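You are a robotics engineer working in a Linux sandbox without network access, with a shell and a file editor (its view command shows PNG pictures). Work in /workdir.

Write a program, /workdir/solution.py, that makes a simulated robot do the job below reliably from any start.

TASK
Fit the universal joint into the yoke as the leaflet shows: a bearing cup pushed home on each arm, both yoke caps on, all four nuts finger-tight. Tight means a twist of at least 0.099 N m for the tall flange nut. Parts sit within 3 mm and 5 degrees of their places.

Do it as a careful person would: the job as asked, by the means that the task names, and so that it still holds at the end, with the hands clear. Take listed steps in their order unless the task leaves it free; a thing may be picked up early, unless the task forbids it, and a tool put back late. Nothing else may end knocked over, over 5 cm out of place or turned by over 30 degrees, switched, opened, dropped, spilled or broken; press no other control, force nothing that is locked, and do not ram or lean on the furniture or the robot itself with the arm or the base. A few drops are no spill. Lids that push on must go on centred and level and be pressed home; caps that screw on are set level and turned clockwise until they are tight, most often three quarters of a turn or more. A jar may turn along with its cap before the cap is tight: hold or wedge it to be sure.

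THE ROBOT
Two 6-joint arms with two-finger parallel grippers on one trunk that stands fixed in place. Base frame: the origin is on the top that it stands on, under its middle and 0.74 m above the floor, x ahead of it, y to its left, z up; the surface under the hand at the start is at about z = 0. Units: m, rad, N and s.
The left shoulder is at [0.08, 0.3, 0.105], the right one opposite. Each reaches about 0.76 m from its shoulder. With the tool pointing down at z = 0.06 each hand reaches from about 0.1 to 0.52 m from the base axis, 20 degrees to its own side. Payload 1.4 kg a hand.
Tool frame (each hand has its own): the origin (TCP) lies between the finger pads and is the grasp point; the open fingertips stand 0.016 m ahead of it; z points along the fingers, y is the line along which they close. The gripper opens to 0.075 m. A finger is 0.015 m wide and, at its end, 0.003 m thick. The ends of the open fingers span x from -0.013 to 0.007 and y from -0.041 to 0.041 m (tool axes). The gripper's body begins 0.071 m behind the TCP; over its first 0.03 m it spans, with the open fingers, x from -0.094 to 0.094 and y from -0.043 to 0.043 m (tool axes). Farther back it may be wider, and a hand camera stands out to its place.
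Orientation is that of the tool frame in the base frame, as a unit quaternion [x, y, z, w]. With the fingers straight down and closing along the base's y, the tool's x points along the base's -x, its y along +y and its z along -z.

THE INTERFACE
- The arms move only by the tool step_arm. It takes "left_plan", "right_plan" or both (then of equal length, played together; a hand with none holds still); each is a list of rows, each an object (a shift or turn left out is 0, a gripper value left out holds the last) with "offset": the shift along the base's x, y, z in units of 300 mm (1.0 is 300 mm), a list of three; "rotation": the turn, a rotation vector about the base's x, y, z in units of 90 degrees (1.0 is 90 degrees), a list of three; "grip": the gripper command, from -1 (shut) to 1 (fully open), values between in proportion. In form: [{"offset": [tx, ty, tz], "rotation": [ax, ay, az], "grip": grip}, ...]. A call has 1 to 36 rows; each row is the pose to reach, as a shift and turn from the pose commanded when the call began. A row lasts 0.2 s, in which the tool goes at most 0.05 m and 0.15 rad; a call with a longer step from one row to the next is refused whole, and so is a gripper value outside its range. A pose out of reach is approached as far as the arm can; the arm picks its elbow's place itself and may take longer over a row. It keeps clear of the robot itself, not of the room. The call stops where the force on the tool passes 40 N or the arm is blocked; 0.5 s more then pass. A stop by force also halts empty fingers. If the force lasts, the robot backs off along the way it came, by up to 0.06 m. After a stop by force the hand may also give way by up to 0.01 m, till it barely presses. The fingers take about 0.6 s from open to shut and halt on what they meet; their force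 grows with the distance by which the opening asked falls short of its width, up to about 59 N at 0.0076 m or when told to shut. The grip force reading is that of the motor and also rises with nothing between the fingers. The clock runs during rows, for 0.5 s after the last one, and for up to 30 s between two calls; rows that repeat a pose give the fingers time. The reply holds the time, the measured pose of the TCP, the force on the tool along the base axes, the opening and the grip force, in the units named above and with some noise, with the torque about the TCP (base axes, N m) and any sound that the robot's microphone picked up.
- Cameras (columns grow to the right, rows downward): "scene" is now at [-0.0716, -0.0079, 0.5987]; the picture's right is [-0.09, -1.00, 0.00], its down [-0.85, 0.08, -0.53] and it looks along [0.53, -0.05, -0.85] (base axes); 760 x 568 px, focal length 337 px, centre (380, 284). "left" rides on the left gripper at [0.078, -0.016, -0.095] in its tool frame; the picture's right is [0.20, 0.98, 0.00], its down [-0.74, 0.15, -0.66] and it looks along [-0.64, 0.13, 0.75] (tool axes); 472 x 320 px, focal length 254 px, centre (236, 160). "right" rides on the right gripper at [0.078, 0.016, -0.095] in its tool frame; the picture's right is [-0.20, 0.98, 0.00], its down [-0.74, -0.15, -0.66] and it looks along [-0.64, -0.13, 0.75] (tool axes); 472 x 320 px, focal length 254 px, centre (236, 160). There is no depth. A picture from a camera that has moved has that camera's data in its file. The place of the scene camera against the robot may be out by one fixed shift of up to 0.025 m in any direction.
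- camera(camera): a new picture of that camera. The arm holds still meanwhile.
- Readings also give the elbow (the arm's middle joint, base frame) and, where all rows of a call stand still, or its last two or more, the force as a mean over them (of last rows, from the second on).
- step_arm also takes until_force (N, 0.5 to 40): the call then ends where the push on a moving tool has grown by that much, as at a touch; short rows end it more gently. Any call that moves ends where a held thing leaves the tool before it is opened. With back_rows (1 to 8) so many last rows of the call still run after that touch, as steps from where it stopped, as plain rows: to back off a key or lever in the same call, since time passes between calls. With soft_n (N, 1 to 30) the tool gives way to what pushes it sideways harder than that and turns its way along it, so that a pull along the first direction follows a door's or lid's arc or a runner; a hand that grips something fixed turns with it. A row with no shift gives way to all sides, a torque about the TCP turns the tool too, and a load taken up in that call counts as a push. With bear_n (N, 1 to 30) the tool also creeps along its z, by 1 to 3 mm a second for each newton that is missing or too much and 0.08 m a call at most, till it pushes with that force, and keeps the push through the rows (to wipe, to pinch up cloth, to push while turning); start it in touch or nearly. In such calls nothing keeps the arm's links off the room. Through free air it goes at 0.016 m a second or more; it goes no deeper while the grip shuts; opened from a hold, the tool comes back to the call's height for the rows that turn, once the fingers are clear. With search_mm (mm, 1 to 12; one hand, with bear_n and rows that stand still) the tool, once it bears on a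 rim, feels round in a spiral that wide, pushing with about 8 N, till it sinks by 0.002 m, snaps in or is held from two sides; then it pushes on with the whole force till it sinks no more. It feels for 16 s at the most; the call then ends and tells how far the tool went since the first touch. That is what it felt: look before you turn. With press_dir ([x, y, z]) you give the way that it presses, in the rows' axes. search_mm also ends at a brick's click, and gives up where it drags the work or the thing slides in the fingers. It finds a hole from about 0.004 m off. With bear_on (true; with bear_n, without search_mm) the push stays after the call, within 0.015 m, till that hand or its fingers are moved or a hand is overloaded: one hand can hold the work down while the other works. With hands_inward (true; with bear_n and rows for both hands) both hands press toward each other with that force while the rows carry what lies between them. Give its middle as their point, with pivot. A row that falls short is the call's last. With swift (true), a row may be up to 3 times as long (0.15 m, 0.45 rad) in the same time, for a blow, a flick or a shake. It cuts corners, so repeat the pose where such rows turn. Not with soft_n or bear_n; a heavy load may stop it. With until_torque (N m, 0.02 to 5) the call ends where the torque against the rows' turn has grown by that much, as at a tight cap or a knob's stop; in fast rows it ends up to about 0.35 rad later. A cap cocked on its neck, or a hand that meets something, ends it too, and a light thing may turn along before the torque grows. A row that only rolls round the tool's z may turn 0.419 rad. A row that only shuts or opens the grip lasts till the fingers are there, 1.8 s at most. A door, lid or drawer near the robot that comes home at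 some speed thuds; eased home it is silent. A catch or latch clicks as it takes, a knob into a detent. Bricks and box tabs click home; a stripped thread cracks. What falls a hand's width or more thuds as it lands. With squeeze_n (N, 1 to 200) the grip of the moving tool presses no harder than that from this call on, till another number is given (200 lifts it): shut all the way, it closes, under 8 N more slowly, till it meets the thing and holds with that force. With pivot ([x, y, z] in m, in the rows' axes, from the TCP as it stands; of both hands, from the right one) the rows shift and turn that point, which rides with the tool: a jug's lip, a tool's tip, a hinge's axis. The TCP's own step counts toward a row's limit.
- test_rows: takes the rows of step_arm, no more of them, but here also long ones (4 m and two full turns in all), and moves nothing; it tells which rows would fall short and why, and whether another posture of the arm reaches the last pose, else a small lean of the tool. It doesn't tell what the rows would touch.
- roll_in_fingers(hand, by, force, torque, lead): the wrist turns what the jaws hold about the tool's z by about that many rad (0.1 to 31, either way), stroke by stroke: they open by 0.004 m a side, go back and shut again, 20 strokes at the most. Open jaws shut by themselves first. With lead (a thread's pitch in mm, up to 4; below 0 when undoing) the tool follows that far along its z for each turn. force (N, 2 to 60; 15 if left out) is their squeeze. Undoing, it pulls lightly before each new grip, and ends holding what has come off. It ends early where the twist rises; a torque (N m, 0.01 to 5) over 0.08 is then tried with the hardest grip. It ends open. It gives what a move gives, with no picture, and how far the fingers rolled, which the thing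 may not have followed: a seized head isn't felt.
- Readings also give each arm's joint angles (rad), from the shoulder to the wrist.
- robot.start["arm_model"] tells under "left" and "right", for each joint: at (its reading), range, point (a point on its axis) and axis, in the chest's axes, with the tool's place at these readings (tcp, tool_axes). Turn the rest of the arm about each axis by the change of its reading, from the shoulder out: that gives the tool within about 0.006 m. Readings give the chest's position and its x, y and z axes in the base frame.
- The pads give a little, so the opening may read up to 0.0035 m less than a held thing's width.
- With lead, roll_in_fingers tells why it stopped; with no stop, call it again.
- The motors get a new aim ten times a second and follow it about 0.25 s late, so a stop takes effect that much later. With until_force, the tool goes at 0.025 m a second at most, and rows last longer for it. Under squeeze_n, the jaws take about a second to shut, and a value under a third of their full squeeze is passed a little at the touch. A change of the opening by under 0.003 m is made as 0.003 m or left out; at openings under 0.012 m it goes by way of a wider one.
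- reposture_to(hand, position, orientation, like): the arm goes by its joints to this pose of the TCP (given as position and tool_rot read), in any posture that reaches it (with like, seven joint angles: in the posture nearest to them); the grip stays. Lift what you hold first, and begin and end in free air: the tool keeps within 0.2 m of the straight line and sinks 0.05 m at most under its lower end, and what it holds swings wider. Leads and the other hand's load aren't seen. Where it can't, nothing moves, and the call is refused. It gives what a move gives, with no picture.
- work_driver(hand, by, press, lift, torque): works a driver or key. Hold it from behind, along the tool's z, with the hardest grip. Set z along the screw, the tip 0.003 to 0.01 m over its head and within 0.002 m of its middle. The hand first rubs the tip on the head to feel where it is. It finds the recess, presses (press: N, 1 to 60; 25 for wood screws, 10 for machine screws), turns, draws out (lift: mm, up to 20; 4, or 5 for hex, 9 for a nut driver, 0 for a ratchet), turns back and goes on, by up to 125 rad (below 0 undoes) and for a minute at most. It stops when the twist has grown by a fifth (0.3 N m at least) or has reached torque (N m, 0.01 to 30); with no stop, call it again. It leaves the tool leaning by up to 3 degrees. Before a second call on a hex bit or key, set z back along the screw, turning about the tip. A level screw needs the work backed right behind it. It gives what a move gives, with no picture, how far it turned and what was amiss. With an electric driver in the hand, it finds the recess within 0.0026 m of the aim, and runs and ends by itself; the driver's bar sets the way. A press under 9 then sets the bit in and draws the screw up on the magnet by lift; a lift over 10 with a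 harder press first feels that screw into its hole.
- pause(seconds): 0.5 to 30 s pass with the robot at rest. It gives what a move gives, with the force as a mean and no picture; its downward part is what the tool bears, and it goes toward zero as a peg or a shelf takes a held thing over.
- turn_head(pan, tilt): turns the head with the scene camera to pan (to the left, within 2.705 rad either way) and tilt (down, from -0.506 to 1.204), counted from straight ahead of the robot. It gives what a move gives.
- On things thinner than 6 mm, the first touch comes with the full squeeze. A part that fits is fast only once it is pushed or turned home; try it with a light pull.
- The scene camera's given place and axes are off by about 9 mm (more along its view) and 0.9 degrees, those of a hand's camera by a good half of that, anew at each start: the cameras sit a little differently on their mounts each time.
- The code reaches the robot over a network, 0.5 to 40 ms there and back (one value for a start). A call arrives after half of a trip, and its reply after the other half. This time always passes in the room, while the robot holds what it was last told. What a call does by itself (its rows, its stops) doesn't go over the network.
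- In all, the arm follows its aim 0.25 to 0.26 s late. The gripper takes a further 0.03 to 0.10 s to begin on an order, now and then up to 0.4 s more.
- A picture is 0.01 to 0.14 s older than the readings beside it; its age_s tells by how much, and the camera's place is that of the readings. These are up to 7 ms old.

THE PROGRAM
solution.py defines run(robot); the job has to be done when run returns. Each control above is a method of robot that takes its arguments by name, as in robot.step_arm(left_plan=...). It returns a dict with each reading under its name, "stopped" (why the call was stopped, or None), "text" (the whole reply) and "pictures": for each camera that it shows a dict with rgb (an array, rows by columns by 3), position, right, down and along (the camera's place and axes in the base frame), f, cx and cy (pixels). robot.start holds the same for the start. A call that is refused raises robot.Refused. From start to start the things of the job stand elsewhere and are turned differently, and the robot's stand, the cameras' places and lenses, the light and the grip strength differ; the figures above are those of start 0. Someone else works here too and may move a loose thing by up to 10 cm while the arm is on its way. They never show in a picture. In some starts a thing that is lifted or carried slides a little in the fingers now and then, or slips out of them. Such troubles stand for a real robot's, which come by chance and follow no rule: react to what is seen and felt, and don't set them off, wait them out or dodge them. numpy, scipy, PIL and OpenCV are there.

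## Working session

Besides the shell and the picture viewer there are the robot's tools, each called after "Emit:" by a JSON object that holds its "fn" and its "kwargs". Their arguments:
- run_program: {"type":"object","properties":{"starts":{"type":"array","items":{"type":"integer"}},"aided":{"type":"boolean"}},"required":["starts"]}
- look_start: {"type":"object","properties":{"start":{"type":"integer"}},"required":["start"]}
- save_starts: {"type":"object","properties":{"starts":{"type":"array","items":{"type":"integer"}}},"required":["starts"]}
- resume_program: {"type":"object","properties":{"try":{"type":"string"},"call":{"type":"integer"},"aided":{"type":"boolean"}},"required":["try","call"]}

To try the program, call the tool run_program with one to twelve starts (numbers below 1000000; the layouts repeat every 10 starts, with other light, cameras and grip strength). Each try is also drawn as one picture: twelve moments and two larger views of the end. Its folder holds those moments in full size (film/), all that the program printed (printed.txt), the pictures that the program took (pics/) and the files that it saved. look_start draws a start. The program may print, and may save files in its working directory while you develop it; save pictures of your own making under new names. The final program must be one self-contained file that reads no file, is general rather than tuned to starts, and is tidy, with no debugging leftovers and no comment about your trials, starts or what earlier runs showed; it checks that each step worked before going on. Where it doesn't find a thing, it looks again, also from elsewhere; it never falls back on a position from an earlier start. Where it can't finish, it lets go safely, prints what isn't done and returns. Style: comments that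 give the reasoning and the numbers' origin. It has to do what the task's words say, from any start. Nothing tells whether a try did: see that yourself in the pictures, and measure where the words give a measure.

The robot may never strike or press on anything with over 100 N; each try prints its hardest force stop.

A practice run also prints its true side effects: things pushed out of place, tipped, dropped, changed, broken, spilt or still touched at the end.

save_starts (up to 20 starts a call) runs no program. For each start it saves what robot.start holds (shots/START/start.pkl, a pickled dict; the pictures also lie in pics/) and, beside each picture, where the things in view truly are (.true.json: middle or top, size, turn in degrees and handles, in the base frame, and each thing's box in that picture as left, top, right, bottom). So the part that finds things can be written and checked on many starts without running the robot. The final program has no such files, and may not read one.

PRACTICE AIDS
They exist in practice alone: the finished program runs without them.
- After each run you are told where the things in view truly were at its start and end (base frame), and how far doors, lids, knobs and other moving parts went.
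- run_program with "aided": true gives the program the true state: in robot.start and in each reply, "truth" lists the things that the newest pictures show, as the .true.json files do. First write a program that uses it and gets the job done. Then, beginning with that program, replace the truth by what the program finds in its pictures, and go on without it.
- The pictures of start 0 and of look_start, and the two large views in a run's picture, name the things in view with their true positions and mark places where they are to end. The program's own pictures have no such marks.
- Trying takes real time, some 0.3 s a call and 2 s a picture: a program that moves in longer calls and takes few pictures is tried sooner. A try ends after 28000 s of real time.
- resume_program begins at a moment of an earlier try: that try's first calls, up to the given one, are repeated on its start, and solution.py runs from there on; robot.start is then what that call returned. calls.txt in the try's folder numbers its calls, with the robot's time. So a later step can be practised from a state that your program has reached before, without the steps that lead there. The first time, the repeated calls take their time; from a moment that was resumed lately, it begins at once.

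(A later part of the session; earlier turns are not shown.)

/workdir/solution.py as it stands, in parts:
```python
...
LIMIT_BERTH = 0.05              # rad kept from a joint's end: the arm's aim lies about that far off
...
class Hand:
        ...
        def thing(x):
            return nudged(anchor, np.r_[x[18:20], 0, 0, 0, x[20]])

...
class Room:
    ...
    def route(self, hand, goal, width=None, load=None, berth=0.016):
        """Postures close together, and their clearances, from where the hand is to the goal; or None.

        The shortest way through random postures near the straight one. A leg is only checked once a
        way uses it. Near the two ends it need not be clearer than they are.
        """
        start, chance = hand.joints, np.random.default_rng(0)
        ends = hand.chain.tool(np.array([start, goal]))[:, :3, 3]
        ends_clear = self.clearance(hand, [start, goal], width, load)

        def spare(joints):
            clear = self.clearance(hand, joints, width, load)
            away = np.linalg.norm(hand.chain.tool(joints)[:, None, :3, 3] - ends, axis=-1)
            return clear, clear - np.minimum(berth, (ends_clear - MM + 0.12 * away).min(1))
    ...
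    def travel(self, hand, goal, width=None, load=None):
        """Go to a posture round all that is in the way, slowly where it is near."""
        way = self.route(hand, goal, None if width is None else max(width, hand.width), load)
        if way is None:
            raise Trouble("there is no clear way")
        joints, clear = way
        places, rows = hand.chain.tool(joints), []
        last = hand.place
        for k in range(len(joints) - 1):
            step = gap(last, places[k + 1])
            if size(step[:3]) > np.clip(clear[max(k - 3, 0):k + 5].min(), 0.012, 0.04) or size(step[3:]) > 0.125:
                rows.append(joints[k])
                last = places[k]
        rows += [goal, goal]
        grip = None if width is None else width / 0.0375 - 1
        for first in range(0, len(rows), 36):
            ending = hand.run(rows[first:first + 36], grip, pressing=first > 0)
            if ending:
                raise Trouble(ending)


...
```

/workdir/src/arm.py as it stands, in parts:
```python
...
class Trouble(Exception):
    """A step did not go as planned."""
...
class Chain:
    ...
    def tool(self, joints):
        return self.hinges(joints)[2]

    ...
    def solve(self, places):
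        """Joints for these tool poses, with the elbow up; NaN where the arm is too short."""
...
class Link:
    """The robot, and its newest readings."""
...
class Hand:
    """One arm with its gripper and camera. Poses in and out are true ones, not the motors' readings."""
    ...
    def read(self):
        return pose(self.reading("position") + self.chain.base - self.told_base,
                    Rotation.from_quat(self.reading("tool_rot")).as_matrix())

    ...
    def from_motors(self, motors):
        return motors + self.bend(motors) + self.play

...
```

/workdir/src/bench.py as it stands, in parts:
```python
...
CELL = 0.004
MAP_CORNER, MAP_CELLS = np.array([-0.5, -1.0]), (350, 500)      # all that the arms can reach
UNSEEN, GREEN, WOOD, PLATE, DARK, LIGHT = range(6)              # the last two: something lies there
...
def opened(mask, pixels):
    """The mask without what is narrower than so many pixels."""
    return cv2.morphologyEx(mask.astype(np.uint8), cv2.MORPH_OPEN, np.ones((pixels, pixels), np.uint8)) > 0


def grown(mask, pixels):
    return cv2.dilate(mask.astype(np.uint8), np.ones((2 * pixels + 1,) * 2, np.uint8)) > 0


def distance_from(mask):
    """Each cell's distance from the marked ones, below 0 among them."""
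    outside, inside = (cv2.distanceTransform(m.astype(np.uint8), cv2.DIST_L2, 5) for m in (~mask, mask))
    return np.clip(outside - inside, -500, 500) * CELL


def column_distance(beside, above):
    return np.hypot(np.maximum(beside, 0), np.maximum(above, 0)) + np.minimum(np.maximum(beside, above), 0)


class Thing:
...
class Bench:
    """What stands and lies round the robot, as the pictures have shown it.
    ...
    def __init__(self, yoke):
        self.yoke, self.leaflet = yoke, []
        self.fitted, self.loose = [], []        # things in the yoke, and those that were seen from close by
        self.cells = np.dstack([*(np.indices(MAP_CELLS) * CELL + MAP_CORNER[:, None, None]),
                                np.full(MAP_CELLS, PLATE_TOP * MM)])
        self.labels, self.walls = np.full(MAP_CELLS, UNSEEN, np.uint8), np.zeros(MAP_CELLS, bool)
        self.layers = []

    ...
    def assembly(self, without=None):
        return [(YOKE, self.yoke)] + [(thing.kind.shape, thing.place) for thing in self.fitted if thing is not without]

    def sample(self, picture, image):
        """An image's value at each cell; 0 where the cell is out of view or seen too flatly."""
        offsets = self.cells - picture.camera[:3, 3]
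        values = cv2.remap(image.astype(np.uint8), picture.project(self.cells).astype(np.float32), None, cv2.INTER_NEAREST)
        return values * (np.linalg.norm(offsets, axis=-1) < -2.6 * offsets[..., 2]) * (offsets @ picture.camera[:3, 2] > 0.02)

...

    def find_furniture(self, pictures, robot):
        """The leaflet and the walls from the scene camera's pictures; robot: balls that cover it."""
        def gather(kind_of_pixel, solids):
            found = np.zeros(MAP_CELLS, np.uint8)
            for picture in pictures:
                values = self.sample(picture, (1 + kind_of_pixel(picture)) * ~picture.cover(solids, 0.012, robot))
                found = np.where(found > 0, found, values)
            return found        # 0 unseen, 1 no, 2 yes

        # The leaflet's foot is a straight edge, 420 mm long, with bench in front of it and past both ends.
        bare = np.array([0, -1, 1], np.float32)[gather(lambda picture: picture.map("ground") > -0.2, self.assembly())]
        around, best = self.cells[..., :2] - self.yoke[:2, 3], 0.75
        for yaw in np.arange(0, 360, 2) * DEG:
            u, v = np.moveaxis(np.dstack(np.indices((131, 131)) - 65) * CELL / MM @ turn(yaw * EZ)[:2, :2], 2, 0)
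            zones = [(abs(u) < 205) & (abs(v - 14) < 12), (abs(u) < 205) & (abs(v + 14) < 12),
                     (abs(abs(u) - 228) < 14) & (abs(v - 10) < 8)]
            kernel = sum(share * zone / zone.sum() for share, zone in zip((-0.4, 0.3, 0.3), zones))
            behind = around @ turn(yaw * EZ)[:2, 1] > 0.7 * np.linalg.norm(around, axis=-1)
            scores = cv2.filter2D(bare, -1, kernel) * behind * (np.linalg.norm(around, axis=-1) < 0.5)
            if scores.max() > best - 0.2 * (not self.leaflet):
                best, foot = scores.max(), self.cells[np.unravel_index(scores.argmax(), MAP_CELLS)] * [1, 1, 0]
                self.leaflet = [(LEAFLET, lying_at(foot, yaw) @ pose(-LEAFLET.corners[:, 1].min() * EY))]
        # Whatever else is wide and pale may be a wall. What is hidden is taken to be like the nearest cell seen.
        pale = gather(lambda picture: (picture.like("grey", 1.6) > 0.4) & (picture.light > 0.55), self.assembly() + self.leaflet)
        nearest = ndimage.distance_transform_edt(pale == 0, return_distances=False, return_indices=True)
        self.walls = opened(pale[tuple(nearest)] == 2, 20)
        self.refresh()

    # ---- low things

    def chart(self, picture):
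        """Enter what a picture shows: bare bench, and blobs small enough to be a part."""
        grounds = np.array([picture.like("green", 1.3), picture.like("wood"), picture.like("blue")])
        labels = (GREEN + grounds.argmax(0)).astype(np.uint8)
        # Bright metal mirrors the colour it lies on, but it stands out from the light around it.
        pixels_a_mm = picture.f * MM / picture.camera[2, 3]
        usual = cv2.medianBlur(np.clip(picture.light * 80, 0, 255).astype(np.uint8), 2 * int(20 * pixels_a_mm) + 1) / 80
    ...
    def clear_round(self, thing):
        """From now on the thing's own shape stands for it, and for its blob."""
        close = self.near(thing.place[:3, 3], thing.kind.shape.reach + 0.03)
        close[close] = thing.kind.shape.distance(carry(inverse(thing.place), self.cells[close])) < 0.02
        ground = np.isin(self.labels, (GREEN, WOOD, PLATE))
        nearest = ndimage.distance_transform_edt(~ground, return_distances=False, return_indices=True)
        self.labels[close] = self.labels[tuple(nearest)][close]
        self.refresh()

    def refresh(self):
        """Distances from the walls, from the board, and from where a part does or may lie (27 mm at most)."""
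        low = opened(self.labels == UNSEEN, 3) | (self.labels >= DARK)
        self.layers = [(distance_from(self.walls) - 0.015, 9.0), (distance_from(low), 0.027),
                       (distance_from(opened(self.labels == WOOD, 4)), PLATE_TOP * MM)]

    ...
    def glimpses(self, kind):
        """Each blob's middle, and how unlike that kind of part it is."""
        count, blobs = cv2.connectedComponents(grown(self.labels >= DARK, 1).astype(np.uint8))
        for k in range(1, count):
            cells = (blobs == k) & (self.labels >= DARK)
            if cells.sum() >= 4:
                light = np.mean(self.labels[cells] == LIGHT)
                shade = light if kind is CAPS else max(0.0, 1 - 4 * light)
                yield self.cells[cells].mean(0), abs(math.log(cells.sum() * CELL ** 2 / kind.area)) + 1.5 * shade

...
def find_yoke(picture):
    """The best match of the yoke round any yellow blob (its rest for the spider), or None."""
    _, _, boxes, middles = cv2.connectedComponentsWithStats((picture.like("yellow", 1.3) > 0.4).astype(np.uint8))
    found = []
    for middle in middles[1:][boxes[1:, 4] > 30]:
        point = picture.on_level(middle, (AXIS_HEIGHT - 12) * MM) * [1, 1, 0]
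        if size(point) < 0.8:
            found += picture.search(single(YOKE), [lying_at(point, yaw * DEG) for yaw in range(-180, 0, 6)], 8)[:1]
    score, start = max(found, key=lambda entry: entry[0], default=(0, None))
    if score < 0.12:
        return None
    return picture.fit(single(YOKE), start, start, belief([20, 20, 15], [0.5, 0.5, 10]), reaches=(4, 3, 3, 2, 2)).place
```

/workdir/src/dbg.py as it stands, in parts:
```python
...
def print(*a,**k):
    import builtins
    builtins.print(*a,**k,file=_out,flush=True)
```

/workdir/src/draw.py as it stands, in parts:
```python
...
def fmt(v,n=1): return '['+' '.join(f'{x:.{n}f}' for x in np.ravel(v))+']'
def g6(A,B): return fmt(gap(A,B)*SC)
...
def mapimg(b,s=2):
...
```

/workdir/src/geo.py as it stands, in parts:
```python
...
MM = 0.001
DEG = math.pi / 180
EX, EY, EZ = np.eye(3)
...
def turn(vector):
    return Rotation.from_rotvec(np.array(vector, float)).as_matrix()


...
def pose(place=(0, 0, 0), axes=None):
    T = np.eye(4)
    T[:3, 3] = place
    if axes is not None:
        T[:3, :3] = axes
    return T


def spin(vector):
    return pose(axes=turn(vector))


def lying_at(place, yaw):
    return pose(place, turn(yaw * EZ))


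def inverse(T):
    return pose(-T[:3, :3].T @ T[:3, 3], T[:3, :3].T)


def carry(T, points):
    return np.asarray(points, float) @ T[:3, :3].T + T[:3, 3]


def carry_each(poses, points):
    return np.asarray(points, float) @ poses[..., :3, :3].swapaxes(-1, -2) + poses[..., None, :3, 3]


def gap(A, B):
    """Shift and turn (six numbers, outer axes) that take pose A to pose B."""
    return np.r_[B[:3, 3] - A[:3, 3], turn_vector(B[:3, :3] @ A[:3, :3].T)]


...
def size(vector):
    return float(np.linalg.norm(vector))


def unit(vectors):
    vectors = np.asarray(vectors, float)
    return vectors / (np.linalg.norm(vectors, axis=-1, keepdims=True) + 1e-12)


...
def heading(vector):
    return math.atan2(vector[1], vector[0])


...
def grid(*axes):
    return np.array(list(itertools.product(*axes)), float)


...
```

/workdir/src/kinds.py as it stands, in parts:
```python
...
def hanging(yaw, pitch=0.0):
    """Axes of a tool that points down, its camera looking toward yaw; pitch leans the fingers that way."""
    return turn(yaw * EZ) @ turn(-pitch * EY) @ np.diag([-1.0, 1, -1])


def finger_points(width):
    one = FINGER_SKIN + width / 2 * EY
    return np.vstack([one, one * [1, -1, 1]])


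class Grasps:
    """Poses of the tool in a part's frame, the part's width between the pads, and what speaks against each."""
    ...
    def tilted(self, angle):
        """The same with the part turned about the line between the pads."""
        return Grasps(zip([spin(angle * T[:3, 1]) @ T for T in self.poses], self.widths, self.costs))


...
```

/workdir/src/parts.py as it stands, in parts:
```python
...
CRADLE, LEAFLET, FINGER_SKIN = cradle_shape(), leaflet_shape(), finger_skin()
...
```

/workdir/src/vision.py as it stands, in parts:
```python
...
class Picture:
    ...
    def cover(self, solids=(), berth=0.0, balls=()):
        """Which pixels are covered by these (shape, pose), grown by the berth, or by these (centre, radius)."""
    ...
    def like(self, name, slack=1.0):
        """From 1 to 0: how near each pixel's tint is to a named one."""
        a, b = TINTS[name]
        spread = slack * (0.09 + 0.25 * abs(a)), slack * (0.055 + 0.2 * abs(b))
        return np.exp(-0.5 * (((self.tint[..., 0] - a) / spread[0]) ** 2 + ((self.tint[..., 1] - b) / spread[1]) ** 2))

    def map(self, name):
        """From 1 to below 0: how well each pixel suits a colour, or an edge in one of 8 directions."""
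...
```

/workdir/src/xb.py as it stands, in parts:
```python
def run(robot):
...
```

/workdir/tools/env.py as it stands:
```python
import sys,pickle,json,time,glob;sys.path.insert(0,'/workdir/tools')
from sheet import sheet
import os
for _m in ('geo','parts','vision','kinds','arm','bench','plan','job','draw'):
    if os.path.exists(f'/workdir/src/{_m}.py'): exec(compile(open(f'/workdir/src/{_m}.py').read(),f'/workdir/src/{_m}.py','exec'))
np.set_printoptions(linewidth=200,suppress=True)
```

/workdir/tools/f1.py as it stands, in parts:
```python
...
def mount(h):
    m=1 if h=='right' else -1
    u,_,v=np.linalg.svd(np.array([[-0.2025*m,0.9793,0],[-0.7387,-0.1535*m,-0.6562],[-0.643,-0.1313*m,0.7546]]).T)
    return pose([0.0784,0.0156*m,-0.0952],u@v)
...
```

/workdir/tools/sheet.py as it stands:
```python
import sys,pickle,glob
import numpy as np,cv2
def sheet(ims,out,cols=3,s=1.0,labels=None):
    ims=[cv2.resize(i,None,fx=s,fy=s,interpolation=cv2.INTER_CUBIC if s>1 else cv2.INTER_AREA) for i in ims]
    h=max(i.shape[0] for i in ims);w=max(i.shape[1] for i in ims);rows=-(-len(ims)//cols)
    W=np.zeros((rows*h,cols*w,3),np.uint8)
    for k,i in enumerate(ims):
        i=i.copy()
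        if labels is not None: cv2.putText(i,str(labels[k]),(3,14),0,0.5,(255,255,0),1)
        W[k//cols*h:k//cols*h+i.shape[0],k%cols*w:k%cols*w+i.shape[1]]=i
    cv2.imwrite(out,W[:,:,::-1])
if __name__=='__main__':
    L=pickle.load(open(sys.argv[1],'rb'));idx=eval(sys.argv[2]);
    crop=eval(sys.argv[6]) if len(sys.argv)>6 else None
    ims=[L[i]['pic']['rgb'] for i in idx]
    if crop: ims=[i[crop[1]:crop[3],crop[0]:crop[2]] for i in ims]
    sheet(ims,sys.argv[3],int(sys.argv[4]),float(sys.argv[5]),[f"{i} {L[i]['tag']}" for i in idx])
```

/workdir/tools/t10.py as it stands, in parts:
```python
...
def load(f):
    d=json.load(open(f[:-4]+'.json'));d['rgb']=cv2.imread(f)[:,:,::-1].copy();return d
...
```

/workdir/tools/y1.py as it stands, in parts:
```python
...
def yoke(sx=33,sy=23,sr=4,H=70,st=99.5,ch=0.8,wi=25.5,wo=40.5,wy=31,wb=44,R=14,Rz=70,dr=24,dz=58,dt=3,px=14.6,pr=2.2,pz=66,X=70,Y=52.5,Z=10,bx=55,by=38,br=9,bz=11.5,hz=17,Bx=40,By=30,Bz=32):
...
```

View /workdir/v/a.png

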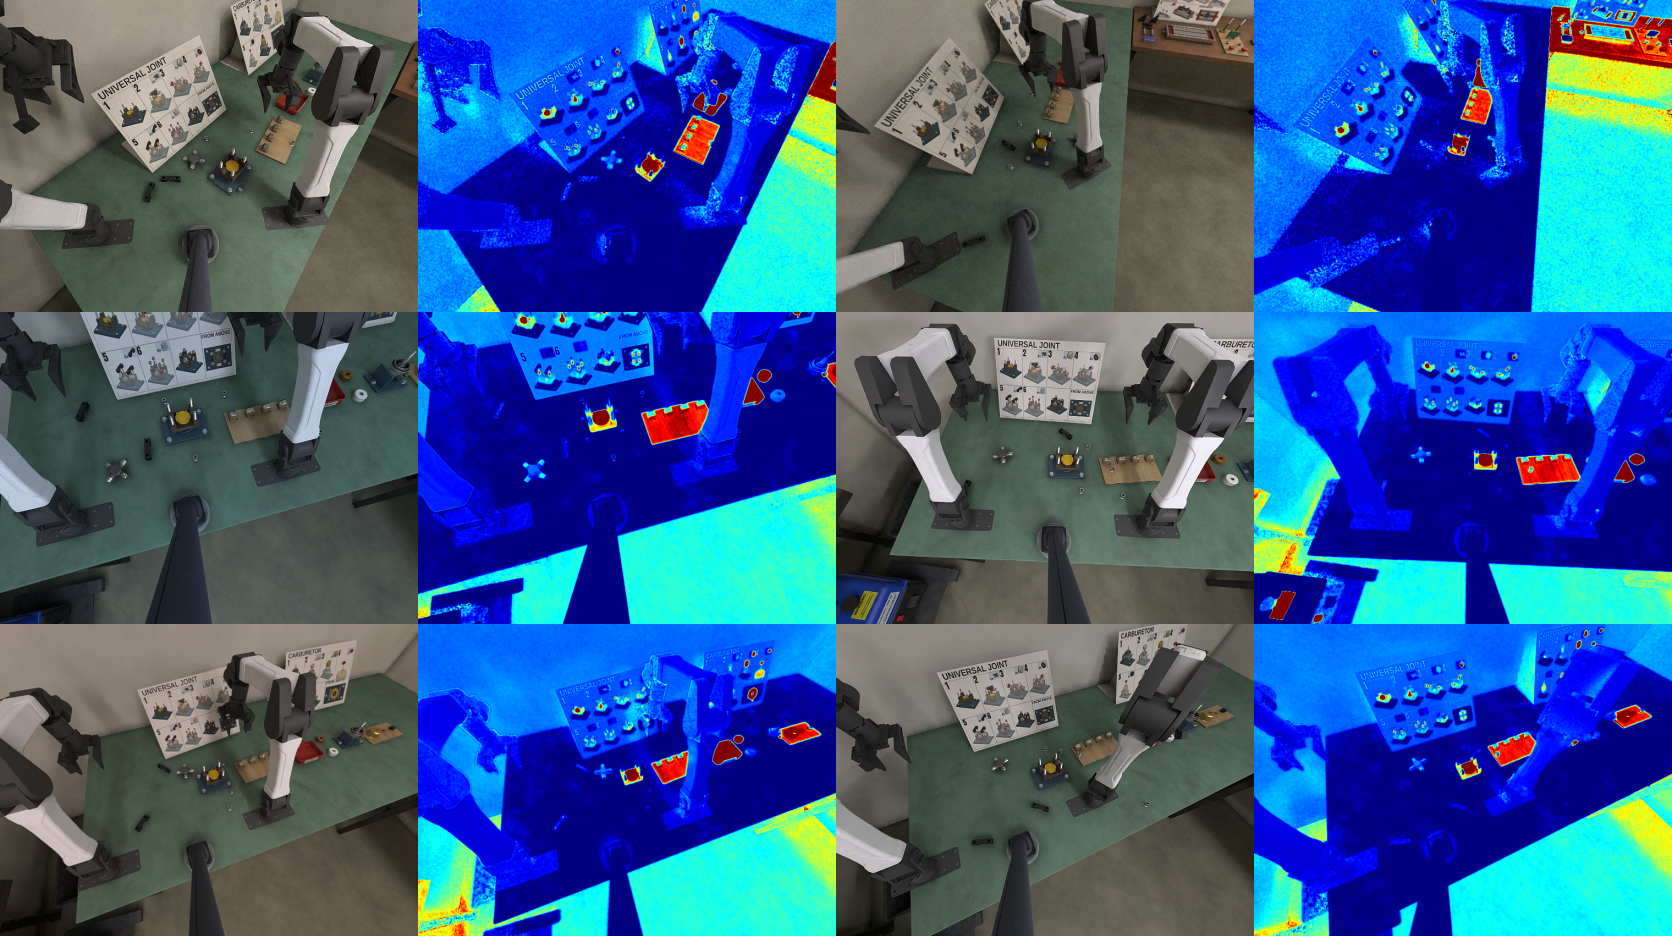

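```bash
cd /workdir && python3 - <<'EOF'
s=open('src/bench.py').read()
i=s.index('    def find_furniture(');j=s.index('    # ---- low things')
s=s[:i]+'''    def gather(self, pictures, test, hidden, robot):
        """For each cell: 1 where a test of its pixel holds, -1 where it does not, 0 where no picture shows it."""
        found = np.zeros(MAP_CELLS, np.uint8)
        for picture in pictures:
            values = self.sample(picture, (1 + test(picture)) * ~picture.cover(hidden, 0.012, robot))
            found = np.where(found > 0, found, values)
        return np.array([0, -1, 1], np.float32)[found]

    def find_leaflet(self, pictures, robot):
        """Its foot is a straight edge, 420 mm long, that faces the yoke and has bench past both ends."""
        bare = self.gather(pictures, lambda picture: picture.map("ground") > -0.2, self.assembly(), robot)
        around, best = self.cells[..., :2] - self.yoke[:2, 3], 0.5
        away, window = np.linalg.norm(around, axis=-1), np.dstack(np.indices((131, 131)) - 65) * CELL / MM
        for yaw in np.arange(-180, 0, 2) * DEG:
            u, v = np.moveaxis(window @ turn(yaw * EZ)[:2, :2], 2, 0)
            zones = [(abs(u) < 205) & (abs(v - 14) < 12), (abs(u) < 205) & (abs(v + 14) < 12),
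                     (abs(abs(u) - 228) < 14) & (abs(v - 10) < 8)]
            kernel = sum(share * zone / zone.sum() for share, zone in zip((-0.4, 0.3, 0.3), zones))
            scores = cv2.filter2D(bare, -1, kernel) * (away < 0.42) * (around @ turn(yaw * EZ)[:2, 1] > 0.7 * away)
            if scores.max() > best:
                best, foot = scores.max(), self.cells[np.unravel_index(scores.argmax(), MAP_CELLS)] * [1, 1, 0]
                self.leaflet = [(LEAFLET, lying_at(foot, yaw) @ pose(-LEAFLET.corners[:, 1].min() * EY))]

    def find_walls(self, pictures, robot):
        """Whatever else is wide and pale is taken to be tall. The floor is browner than the walls."""
        def is_pale(picture):
            tint = cv2.blur(picture.tint, (7, 7))
            return (np.abs(tint[..., 0] - 0.08) < 0.115) & (tint[..., 1] < -0.12) & (picture.light > 0.45)

        green = opened(self.gather(pictures, lambda picture: picture.like("green") > 0.5, self.leaflet, robot) > 0, 8)
        outline = cv2.convexHull(cv2.findNonZero(green.astype(np.uint8)))
        self.top = cv2.fillConvexPoly(np.zeros(MAP_CELLS, np.uint8), outline, 1) > 0
        pale = self.gather(pictures, is_pale, self.assembly() + self.leaflet, robot)
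        beyond = nearest_value(pale, (pale != 0) & ~grown(self.top, 5)) > 0
        self.walls = opened(np.where(self.top, pale > 0, beyond), 16)
        self.refresh()

'''+s[j:]
s=s.replace('''def column_distance(''','''def nearest_value(values, known):
    """For each cell, the value of the nearest known one."""
    return values[tuple(ndimage.distance_transform_edt(~known, return_distances=False, return_indices=True))]


def column_distance(''')
s=s.replace('''        ground = np.isin(self.labels, (GREEN, WOOD, PLATE))
        nearest = ndimage.distance_transform_edt(~ground, return_distances=False, return_indices=True)
        self.labels[close] = self.labels[tuple(nearest)][close]
''','''        self.labels[close] = nearest_value(self.labels, np.isin(self.labels, (GREEN, WOOD, PLATE)))[close]
''')
s=s.replace('''        self.labels, self.walls = np.full(MAP_CELLS, UNSEEN, np.uint8), np.zeros(MAP_CELLS, bool)
''','''        self.labels = np.full(MAP_CELLS, UNSEEN, np.uint8)
        self.top, self.walls = np.ones(MAP_CELLS, bool), np.zeros(MAP_CELLS, bool)
''')
s=s.replace("grown(self.labels >= DARK, 1).astype","grown((self.labels >= DARK) & self.top, 1).astype")
s=s.replace("if size(point) < 0.8:","if size(point) < 0.6:")
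open('src/bench.py','w').write(s)
EOF
cat > src/plan.py <<'EOF'


# ---------------------------------------------------------------- room to move

class Room:
    """The arms among the things. One works at a time; the other waits where it stood at the start."""

    def __init__(self, hands, bench):
        self.hands, self.bench = hands, bench
        self.failures = []      # (hand, tool pose) where something went wrong

    def columns(self):
        """The robot's own standing parts, as (foot, radius, top): the camera's mast and the arms' feet."""
        middle = (self.hands[0].chain.base + self.hands[1].chain.base) / 2 - self.hands[0].told_base * [1, 0, 0]
        return [(middle, 0.062, 0.05), (middle, 0.04, 0.7)] + [(hand.chain.base, 0.055, 0.15) for hand in self.hands]

    def outline(self):
        """Balls that cover the robot in a picture, with a berth for what is not known of its pose."""
        balls = [(foot + z * EZ, radius + 0.025) for foot, radius, top in self.columns()
                 for z in np.linspace(0, min(top, 0.4), 6)]
        for hand in self.hands:
            (centres,), radii = hand.balls(hand.joints)
            balls += zip(centres, radii + 0.04)
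            balls += [(hand.chain.base + side * 0.07 * EY, 0.075) for side in (1, -1)]
        return balls

    def clearance(self, hand, joints, width, load=None, without=None):
        """For each posture: the least distance of the arm, its fingers and a load (shape, pose in the hand)."""
        centres, radii = hand.balls(joints, width)
        skin = finger_points(width)
        if load:
            skin = np.vstack([skin, carry(load[1], load[0].corners[::1 + len(load[0].corners) // 60])])
        points = np.concatenate([carry_each(hand.chain.tool(np.reshape(joints, (-1, 6))), skin), centres], 1)
        room = self.bench.distance(points.reshape(-1, 3), without).reshape(points.shape[:2])
        for foot, radius, top in self.columns():
            count = -4 if foot is hand.chain.base else None     # the upper arm starts in its own foot
            offsets = points[:, :count] - foot
            distance = column_distance(np.hypot(offsets[..., 0], offsets[..., 1]) - radius, offsets[..., 2] - top)
            room[:, :count] = np.minimum(room[:, :count], distance)
        room[:, len(skin):] -= radii
        other = self.hands[hand is self.hands[0]]
        (theirs,), their_radii = other.balls(other.from_motors(other.home))
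        upper_arm = np.linalg.norm(centres[:, :-8, None] - centres[:, None, -4:], axis=-1) - radii[:-8, None] - 0.035
        other_arm = np.linalg.norm(centres[:, :, None] - theirs, axis=-1) - radii[:, None] - their_radii - 0.05
        return np.min([room.min(1), upper_arm.min((1, 2)), other_arm.min((1, 2))], axis=0)

    def risk(self, hand, tools, widths, without=None, thorough=True):
        """What speaks against each tool pose: 1 for a berth of 1.2 mm; infinite where it can't be taken."""
        joints = hand.chain.solve(tools)
        margin, widths = hand.margin(joints), np.broadcast_to(widths, np.shape(tools)[:-2])
        risk = np.where(margin > LIMIT_BERTH, 0.05 / np.maximum(margin, LIMIT_BERTH), np.inf)
        for width in np.unique(widths) if thorough else ():
            some = np.isfinite(risk) & (widths == width)
            if some.any():
                chunks = np.array_split(joints[some], 1 + some.sum() // 500)
                clear = np.concatenate([self.clearance(hand, chunk, width, without=without) for chunk in chunks])
                risk[some] += np.where(clear > 0.4 * MM, 1.2 * MM / np.maximum(clear, 0.4 * MM), np.inf)
        for failed, place in self.failures if thorough else ():
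            apart = np.linalg.norm((np.asarray(tools) - place)[..., :3, :] * [0.06, 0.06, 0.06, 1], axis=(-1, -2))
            risk += 1.5 * (failed is hand) * np.exp(-(apart / 0.04) ** 2)
        return risk

    def route(self, hand, goal, width, load, berth):
        """Postures close together, and their clearances, from where the hand is to the goal; or None.

        The shortest way through random postures near the straight one. A leg is only checked once a
        way uses it. Near the two ends it need not be clearer than they are.
        """
        start, chance = hand.joints, np.random.default_rng(len(self.failures))
        ends = hand.chain.tool(np.array([start, goal]))[:, :3, 3]
        ends_clear = self.clearance(hand, [start, goal], width, load)

        def spare(joints):
            clear = self.clearance(hand, joints, width, load)
            away = np.linalg.norm(hand.chain.tool(joints)[:, None, :3, 3] - ends, axis=-1)
            return clear, clear - np.minimum(berth, (ends_clear - MM + 0.12 * away).min(1))

        shares = np.clip(chance.uniform(-0.5, 1.5, (400, 1)), 0, 1)
        noise = chance.normal(size=(400, 6)) * [0.15, 0.35, 0.35, 0.3, 0.1, 0.15] * chance.uniform(0.1, 1.3, (400, 1))
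        raised = hand.chain.solve([pose(z * EZ) @ hand.chain.tool(end) for end in (start, goal) for z in (0.02, 0.05, 0.09)])
        nodes = np.vstack([raised, start + shares * (goal - start) + noise])
        nodes = nodes[hand.margin(nodes) > LIMIT_BERTH]
        nodes = np.vstack([start, goal, nodes[spare(nodes)[1] > 0][:120]])
        marks = np.c_[nodes * [0.2, 0.15, 0.12, 0.08, 0.08, 0.05], hand.chain.tool(nodes)[:, :3, 3]]
        lengths = np.linalg.norm(marks[:, None] - marks, axis=-1)
        costs, legs = lengths * (1 + 0.5 * lengths) + 0.08, {}
        for _ in range(400):
            total, before = dijkstra(costs, indices=1, return_predecessors=True)
            if not np.isfinite(total[0]):
                break
            a, way = 0, []
            while a != 1:
                b = before[a]
                if (a, b) not in legs:
                    joints = np.linspace(nodes[a], nodes[b], 2 + int(lengths[a, b] / 0.008))[1:]
                    clear, room = spare(joints)
                    if room.min() < 0:
                        costs[a, b] = costs[b, a] = 0       # no leg
                        break
                    legs[a, b] = joints, clear
                way.append(legs[a, b])
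                a = b
            else:
                return tuple(np.concatenate(column) for column in zip(*way))
        return None

    def travel(self, hand, goal, width=None, load=None):
        """Go to a posture round all that is in the way, slowly where it is near; the fingers go to the width."""
        berth = 0.016 if hand.calibrated else 0.04
        widest = max(width or 0, hand.width)
        way = self.route(hand, goal, widest, load, berth) or self.route(hand, goal, widest, load, berth / 2)
        if way is None:
            raise Trouble("there is no clear way")
        joints, clear = way
        places, rows, last = hand.chain.tool(joints), [], hand.place
        for k in range(len(joints) - 1):
            step, pace = gap(last, places[k + 1]), np.clip(clear[max(k - 3, 0):k + 5].min(), 0.012, 0.042)
            if size(step[:3]) > pace or size(step[3:]) > 0.138:
                rows.append(joints[k])
                last = places[k]
        ending = hand.run(rows + [goal, goal], width)
        if ending:
            raise Trouble(ending)

    def views(self, hand, point, distances=(0.18, 0.22, 0.27)):
        """Tool poses whose camera has the point in the clear part of its picture, over the fingers; and risks."""
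        ray = hand.mount[:3, :3] @ unit([0, -math.tan(18 * DEG), 1])
        options = grid(np.arange(0, 360, 15) * DEG, np.array([0, 15, 30, 45]) * DEG, distances)
        axes = np.array([hanging(yaw, pitch) for yaw, pitch, _ in options])
        tools = np.array([pose(point - R @ (hand.mount[:3, 3] + ray * d), R) for R, d in zip(axes, options[:, 2])])
        risks = self.risk(hand, tools, OPENING, thorough=False) + 8 * (options[:, 2] - distances[0])
        index = np.flatnonzero(np.isfinite(risks))
        if len(index):
            spare = self.clearance(hand, hand.chain.solve(tools[index]), OPENING) - (0.008 if hand.calibrated else 0.03)
            risks[index] += np.where(spare > 0, 0.006 / np.maximum(spare, 1e-4), np.inf)
        return tools[np.isfinite(risks)], risks[np.isfinite(risks)]


# ---------------------------------------------------------------- choosing grasps

HOVER = pose(0.035 * EZ)        # from this far up a part is approached, and so far it is lifted
STOP_COST = 2.5                 # of putting a part down to take it anew
SPARE, SLACK = 0.014, 0.006     # how much wider than a part the fingers open to take it, and to let it go


class Goal:
    """A place in the yoke. The part comes in against the way out, from lead away; the hand may let go short."""

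    def __init__(self, name, kind, seat, way_out, lead, shorts):
        self.name, self.kind, self.seat, self.way_out = name, kind, seat, np.array(way_out, float)
        self.lead, self.shorts = lead * MM, np.array(shorts) * MM
        self.thing, self.done = None, False     # the part in this place, once there is one


class Choice:
    """A hand, its pose in the part's frame, and where the part is then: a pose, or a distance short of the seat."""

    def __init__(self, cost, hand=None, grasp=None, width=None, place=None, short=None):
        self.cost, self.hand, self.grasp, self.width, self.place, self.short = cost, hand, grasp, width, place, short


def cheapest(choices):
    return min(choices, key=lambda choice: choice.cost, default=Choice(np.inf))


class Planner:
    """The least risky way of a part to its seat: straight, or by stops on the bench where it is taken anew.

    Stops hand a part over to the other arm, turn it round, or turn it over.
    """

    TILTS = (0, 0.27, -0.27)    # a part put down leaning by up to 15 degrees still falls on the face meant

    def __init__(self, room, goal, seat):
        self.room, self.goal, self.kind, self.seat = room, goal, goal.kind, seat
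        self.direct = {hand: self.seat_risks(hand, self.kind.grasps).min((0, 2)) for hand in room.hands}
        self.stops, self.ahead = None, self.direct      # for each hand and grasp, the cost still to come

    def risks(self, hand, grasps, place, moves, spare, **options):
        """Risks by move (a level one, of the part at this place), by grasp and by the part's symmetry."""
        holds = place @ self.kind.symmetries @ grasps.poses[:, None]
        lowest = np.min(holds[..., 2, :] @ np.c_[finger_points(0), np.ones(2 * len(FINGER_SKIN))].T, axis=-1)
        slant = np.abs(holds[..., 2, 1])
        some = (holds[..., 2, 2] < -0.45) & (slant < 0.55) & (lowest > MM + slant * grasps.widths[:, None] / 2)
        widths = np.minimum(grasps.widths + spare, OPENING)[np.nonzero(some)[0]]
        table = np.full((len(moves),) + some.shape, np.inf, np.float32)
        table[:, some] = self.room.risk(hand, np.array(moves)[:, None] @ holds[some], widths, **options)
        return table + 2.5 * slant.astype(np.float32) + grasps.costs[:, None].astype(np.float32) / 2

    def seat_risks(self, hand, grasps):
        goal, out = self.goal, self.seat[:3, :3] @ self.goal.way_out
        risks = self.risks(hand, grasps, self.seat, [pose(out * d) for d in (*goal.shorts, goal.lead)], SLACK)
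        on_the_way = np.maximum.accumulate(risks[::-1])[:0:-1]
        return on_the_way + 0.04 * goal.shorts[:, None, None] / MM + 0.4 * (not hand.calibrated)

    def bench_risks(self, hand, grasps, place, without=None):
        return self.risks(hand, grasps, place, [np.eye(4), HOVER], SPARE, without=without).max(0)

    def pick(self, thing):
        """The grasp to begin with."""
        def best(hand):
            costs = risks[hand] + self.ahead[hand][:, None] + 0.4 * (not hand.calibrated)
            g, s = np.unravel_index(costs.argmin(), costs.shape)
            return Choice(costs[g, s], hand, self.kind.symmetries[s] @ grasps.poses[g], grasps.widths[g])

        grasps = self.kind.grasps
        risks = {hand: self.bench_risks(hand, grasps, thing.place, thing) for hand in self.room.hands}
        if cheapest(map(best, self.room.hands)).cost > STOP_COST + 2:
            self.consider_stops()
        return cheapest(map(best, self.room.hands))

    def consider_stops(self):
        """Clear spots near the yoke, with each rest and yaw; then the cost to come, over up to three stops."""
        if self.stops is not None:
            return
        bench, grasps = self.room.bench, self.kind.grasps
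        spots = bench.cells[::12, ::12][(distance_from(bench.labels != GREEN) > self.kind.shape.reach + 0.022)[::12, ::12]]
        spots = spots[np.argsort(np.linalg.norm(spots - bench.yoke[:3, 3], axis=1))][:36] * [1, 1, 0]
        self.stops = [(rest, np.array([lying_at(spot, yaw) for spot in spots for yaw in np.arange(0, period, 30 * DEG)]))
                      for rest, period in self.kind.rests if len(spots)]
        if not self.stops:
            return
        tables = {hand: [self.stop_risks(hand, grasps.tilted(tilt)) + 4 * abs(tilt) for tilt in self.TILTS]
                  for hand in self.room.hands}
        for _ in range(3):
            self.onward = np.min([(tables[hand][0] + self.ahead[hand]).min(1) for hand in tables], axis=0) + STOP_COST
            self.ahead = {hand: np.minimum(self.direct[hand], (np.min(tables[hand], 0) + self.onward[:, None]).min(0))
                          for hand in tables}

    def stop_risks(self, hand, grasps):
        """By stop and grasp, for reach alone."""
        return np.concatenate([self.risks(hand, grasps, rest, moves, SPARE, thorough=False).min(2) + 0.3
                               for rest, moves in self.stops])

    def put(self, hand, grasp, width):
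        """Where to bring a part that is held: to its seat, or to a stop."""
        held = Grasps([(grasp, round(width, 3), 0.0)])
        risks = self.seat_risks(hand, held)[:, 0]
        short, s = np.unravel_index(risks.argmin(), risks.shape)
        best = Choice(risks[short, s], hand, place=self.kind.symmetries[s], short=self.goal.shorts[short])
        if best.cost > STOP_COST + 1.5:
            self.consider_stops()
        if not self.stops:
            return best
        places = np.concatenate([moves @ rest for rest, moves in self.stops])
        hopes = np.array([self.stop_risks(hand, held.tilted(tilt))[:, 0] + 4 * abs(tilt) + self.onward for tilt in self.TILTS])
        for tried, index in enumerate(np.argsort(hopes, axis=None)[:150]):     # now with all that stands near
            t, k = np.unravel_index(index, hopes.shape)
            if hopes[t, k] > best.cost - 0.5 - 0.05 * tried:
                break
            tilt = spin(self.TILTS[t] * grasp[:3, 1])
            risks = self.bench_risks(hand, held.tilted(self.TILTS[t]), places[k])[0] + 4 * abs(self.TILTS[t]) + STOP_COST
            if risks.min() < best.cost:
                cost = risks.min() + self.pick(Thing(self.kind, places[k])).cost
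                best = cheapest([best, Choice(cost, hand, place=places[k] @ self.kind.symmetries[risks.argmin()] @ tilt)])
        return best
EOF
cat > tools/t11.py <<'EOF'
exec(open('/workdir/tools/env.py').read())
class R: Refused=KeyError
ims=[]
for n in eval(sys.argv[1]):
  st=pickle.load(open(f'shots/{n}/start.pkl','rb')); r=R(); r.start=st; L=Link(r);hs=[Hand(L,s) for s in('right','left')]
  tr=json.load(open(glob.glob(f'shots/{n}/pics/*scene*.true.json')[0]))['things']
  t=time.time();pic=Picture(st['pictures']['scene']);Y=find_yoke(pic);W=lying_at(Y[:3,3]*[1,1,0],heading(Y[:3,0]));pic.camera=W@inverse(Y)@pic.camera
  b=Bench(W);room=Room(hs,b);robot=room.outline()
  t1=time.time();b.find_leaflet([pic],robot);b.find_walls([pic],robot);t2=time.time();b.chart(pic)
  sh=W[:2,3]-pickle.load(open('v/lay.pkl','rb'))[n%10][:2,3]
  lf=[x for x in tr if 'joint leaflet' in x['name']]
  e=[(x['name'].split()[-1],min((size(p[:2]-sh-x['centre'][:2]),m) for p,m in b.glimpses(k))) for k in KINDS for x in tr if x['name'].split()[-1]==k.name]
  print(n,'yoke',g6(W,Y),'leaflet',fmt((b.leaflet[0][1][:2,3]-sh-lf[0]['centre'][:2])*1e3,0)+f" {heading(b.leaflet[0][1][:3,0])/DEG-lf[0]['yaw']:.0f}" if b.leaflet and lf else bool(b.leaflet),len(list(b.glimpses(NUTS))),' '.join(f'{a[:3]}{d*1e3:.0f}/{m:.1f}' for a,(d,m) in e),f'{t1-t:.1f} {t2-t1:.1f} {time.time()-t2:.1f}')
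  ims.append(mapimg(b)[0:660,50:950])
sheet(ims[:12],'v/a.png',4,0.5,eval(sys.argv[1]))
EOF
python3 tools/t11.py 'range(10,22)'
```

```text
10 yoke [0.0 0.0 13.8 -0.2 0.3 0.0] leaflet [64 19] -32 14 spi5/0.0 cap4/0.3 cap5/0.2 cup58/1.1 cup5/1.1 cup48/2.0 cup10/2.0 nut5/0.7 nut5/0.4 nut3/0.4 nut91/2.1 2.5 0.9 0.2
11 yoke [0.0 0.0 1.1 -0.3 0.2 -0.0] leaflet [3 -19] -0 14 spi3/0.0 cap4/0.5 cap5/0.7 cup10/1.1 cup3/0.6 cup3/0.7 cup9/1.5 nut6/0.0 nut9/0.0 nut6/0.6 nut22/0.1 1.5 0.9 0.1
12 yoke [0.0 0.0 12.8 -0.2 -0.2 0.0] leaflet [-7 4] 0 14 spi5/0.2 cap7/0.6 cap9/0.4 cup14/0.8 cup13/1.1 cup9/1.7 nut35/0.1 nut5/0.0 nut9/0.1 nut7/0.2 1.4 0.9 0.2
13 yoke [0.0 0.0 0.5 0.8 -0.1 -0.0] leaflet [55 -8] -21 10 spi205/2.9 cap6/0.2 cap5/0.5 cup25/1.5 cup9/1.6 cup42/1.8 cup96/1.8 nut7/0.1 nut6/0.2 nut125/0.9 2.4 0.9 0.1
14 yoke [0.0 0.0 4.8 -0.5 0.8 -0.0] leaflet [-6 2] 0 15 spi4/0.1 cap3/0.4 cap4/0.0 cup10/0.9 cup11/0.7 cup9/0.6 cup13/1.8 nut144/0.6 nut9/0.1 nut5/0.0 nut5/0.0 1.4 1.0 0.2
15 yoke [0.0 0.0 -1.6 0.1 0.1 0.0] leaflet [-6 1] -2 17 spi4/0.0 cap190/1.0 cap6/0.1 cup8/1.6 cup12/0.9 cup12/1.1 cup19/1.5 nut5/1.1 nut9/0.2 nut6/0.2 nut5/0.6 1.4 0.9 0.2
16 yoke [0.0 0.0 -4.5 0.2 0.3 0.0] leaflet True 13 spi3/0.1 cap5/0.5 cap5/0.5 cup13/0.5 cup15/0.6 cup16/0.6 cup17/0.4 nut5/0.0 nut7/0.0 nut9/0.2 nut6/0.3 1.5 1.0 0.2
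17 yoke [0.0 0.0 1.3 0.2 0.2 0.0] leaflet [-7 5] 1 10 spi1/0.1 cap4/0.1 cap5/0.1 cup16/1.4 cup13/0.8 cup48/0.8 nut4/0.4 nut3/0.2 nut4/0.2 nut19/0.4 1.5 1.0 0.1
18 yoke [0.0 0.0 19.3 -0.1 -0.1 0.0] leaflet [-8 -2] -1 16 spi3/0.0 cap1/0.1 cap3/0.1 cup11/1.1 cup11/1.0 cup12/2.0 cup11/1.8 nut7/0.2 nut6/0.3 nut5/0.7 nut5/0.2 1.5 1.0 0.2
19 yoke [0.0 0.0 -16.2 -0.7 0.1 -0.0] leaflet [-10 4] -1 14 spi5/0.0 cap6/0.3 cap6/0.5 cup9/1.5 cup25/1.8 cup23/1.3 nut8/0.2 nut9/0.0 nut11/0.1 1.6 1.0 0.1
20 yoke [0.0 0.0 -5.7 -0.6 -0.1 -0.0] leaflet [35 40] -24 12 spi6/0.1 cap7/0.4 cap8/0.3 cup32/0.3 cup26/0.3 cup36/0.7 cup90/0.7 nut10/0.4 nut5/0.6 nut4/0.4 nut98/0.2 2.8 1.1 0.1
21 yoke [0.0 0.0 13.2 -0.0 -0.3 0.0] leaflet [28 15] -16 12 spi4/0.1 cap4/0.6 cap5/0.6 cup13/0.1 cup33/0.0 cup23/0.0 cup79/0.0 nut7/0.4 nut191/0.9 nut5/0.9 1.5 1.0 0.2
```

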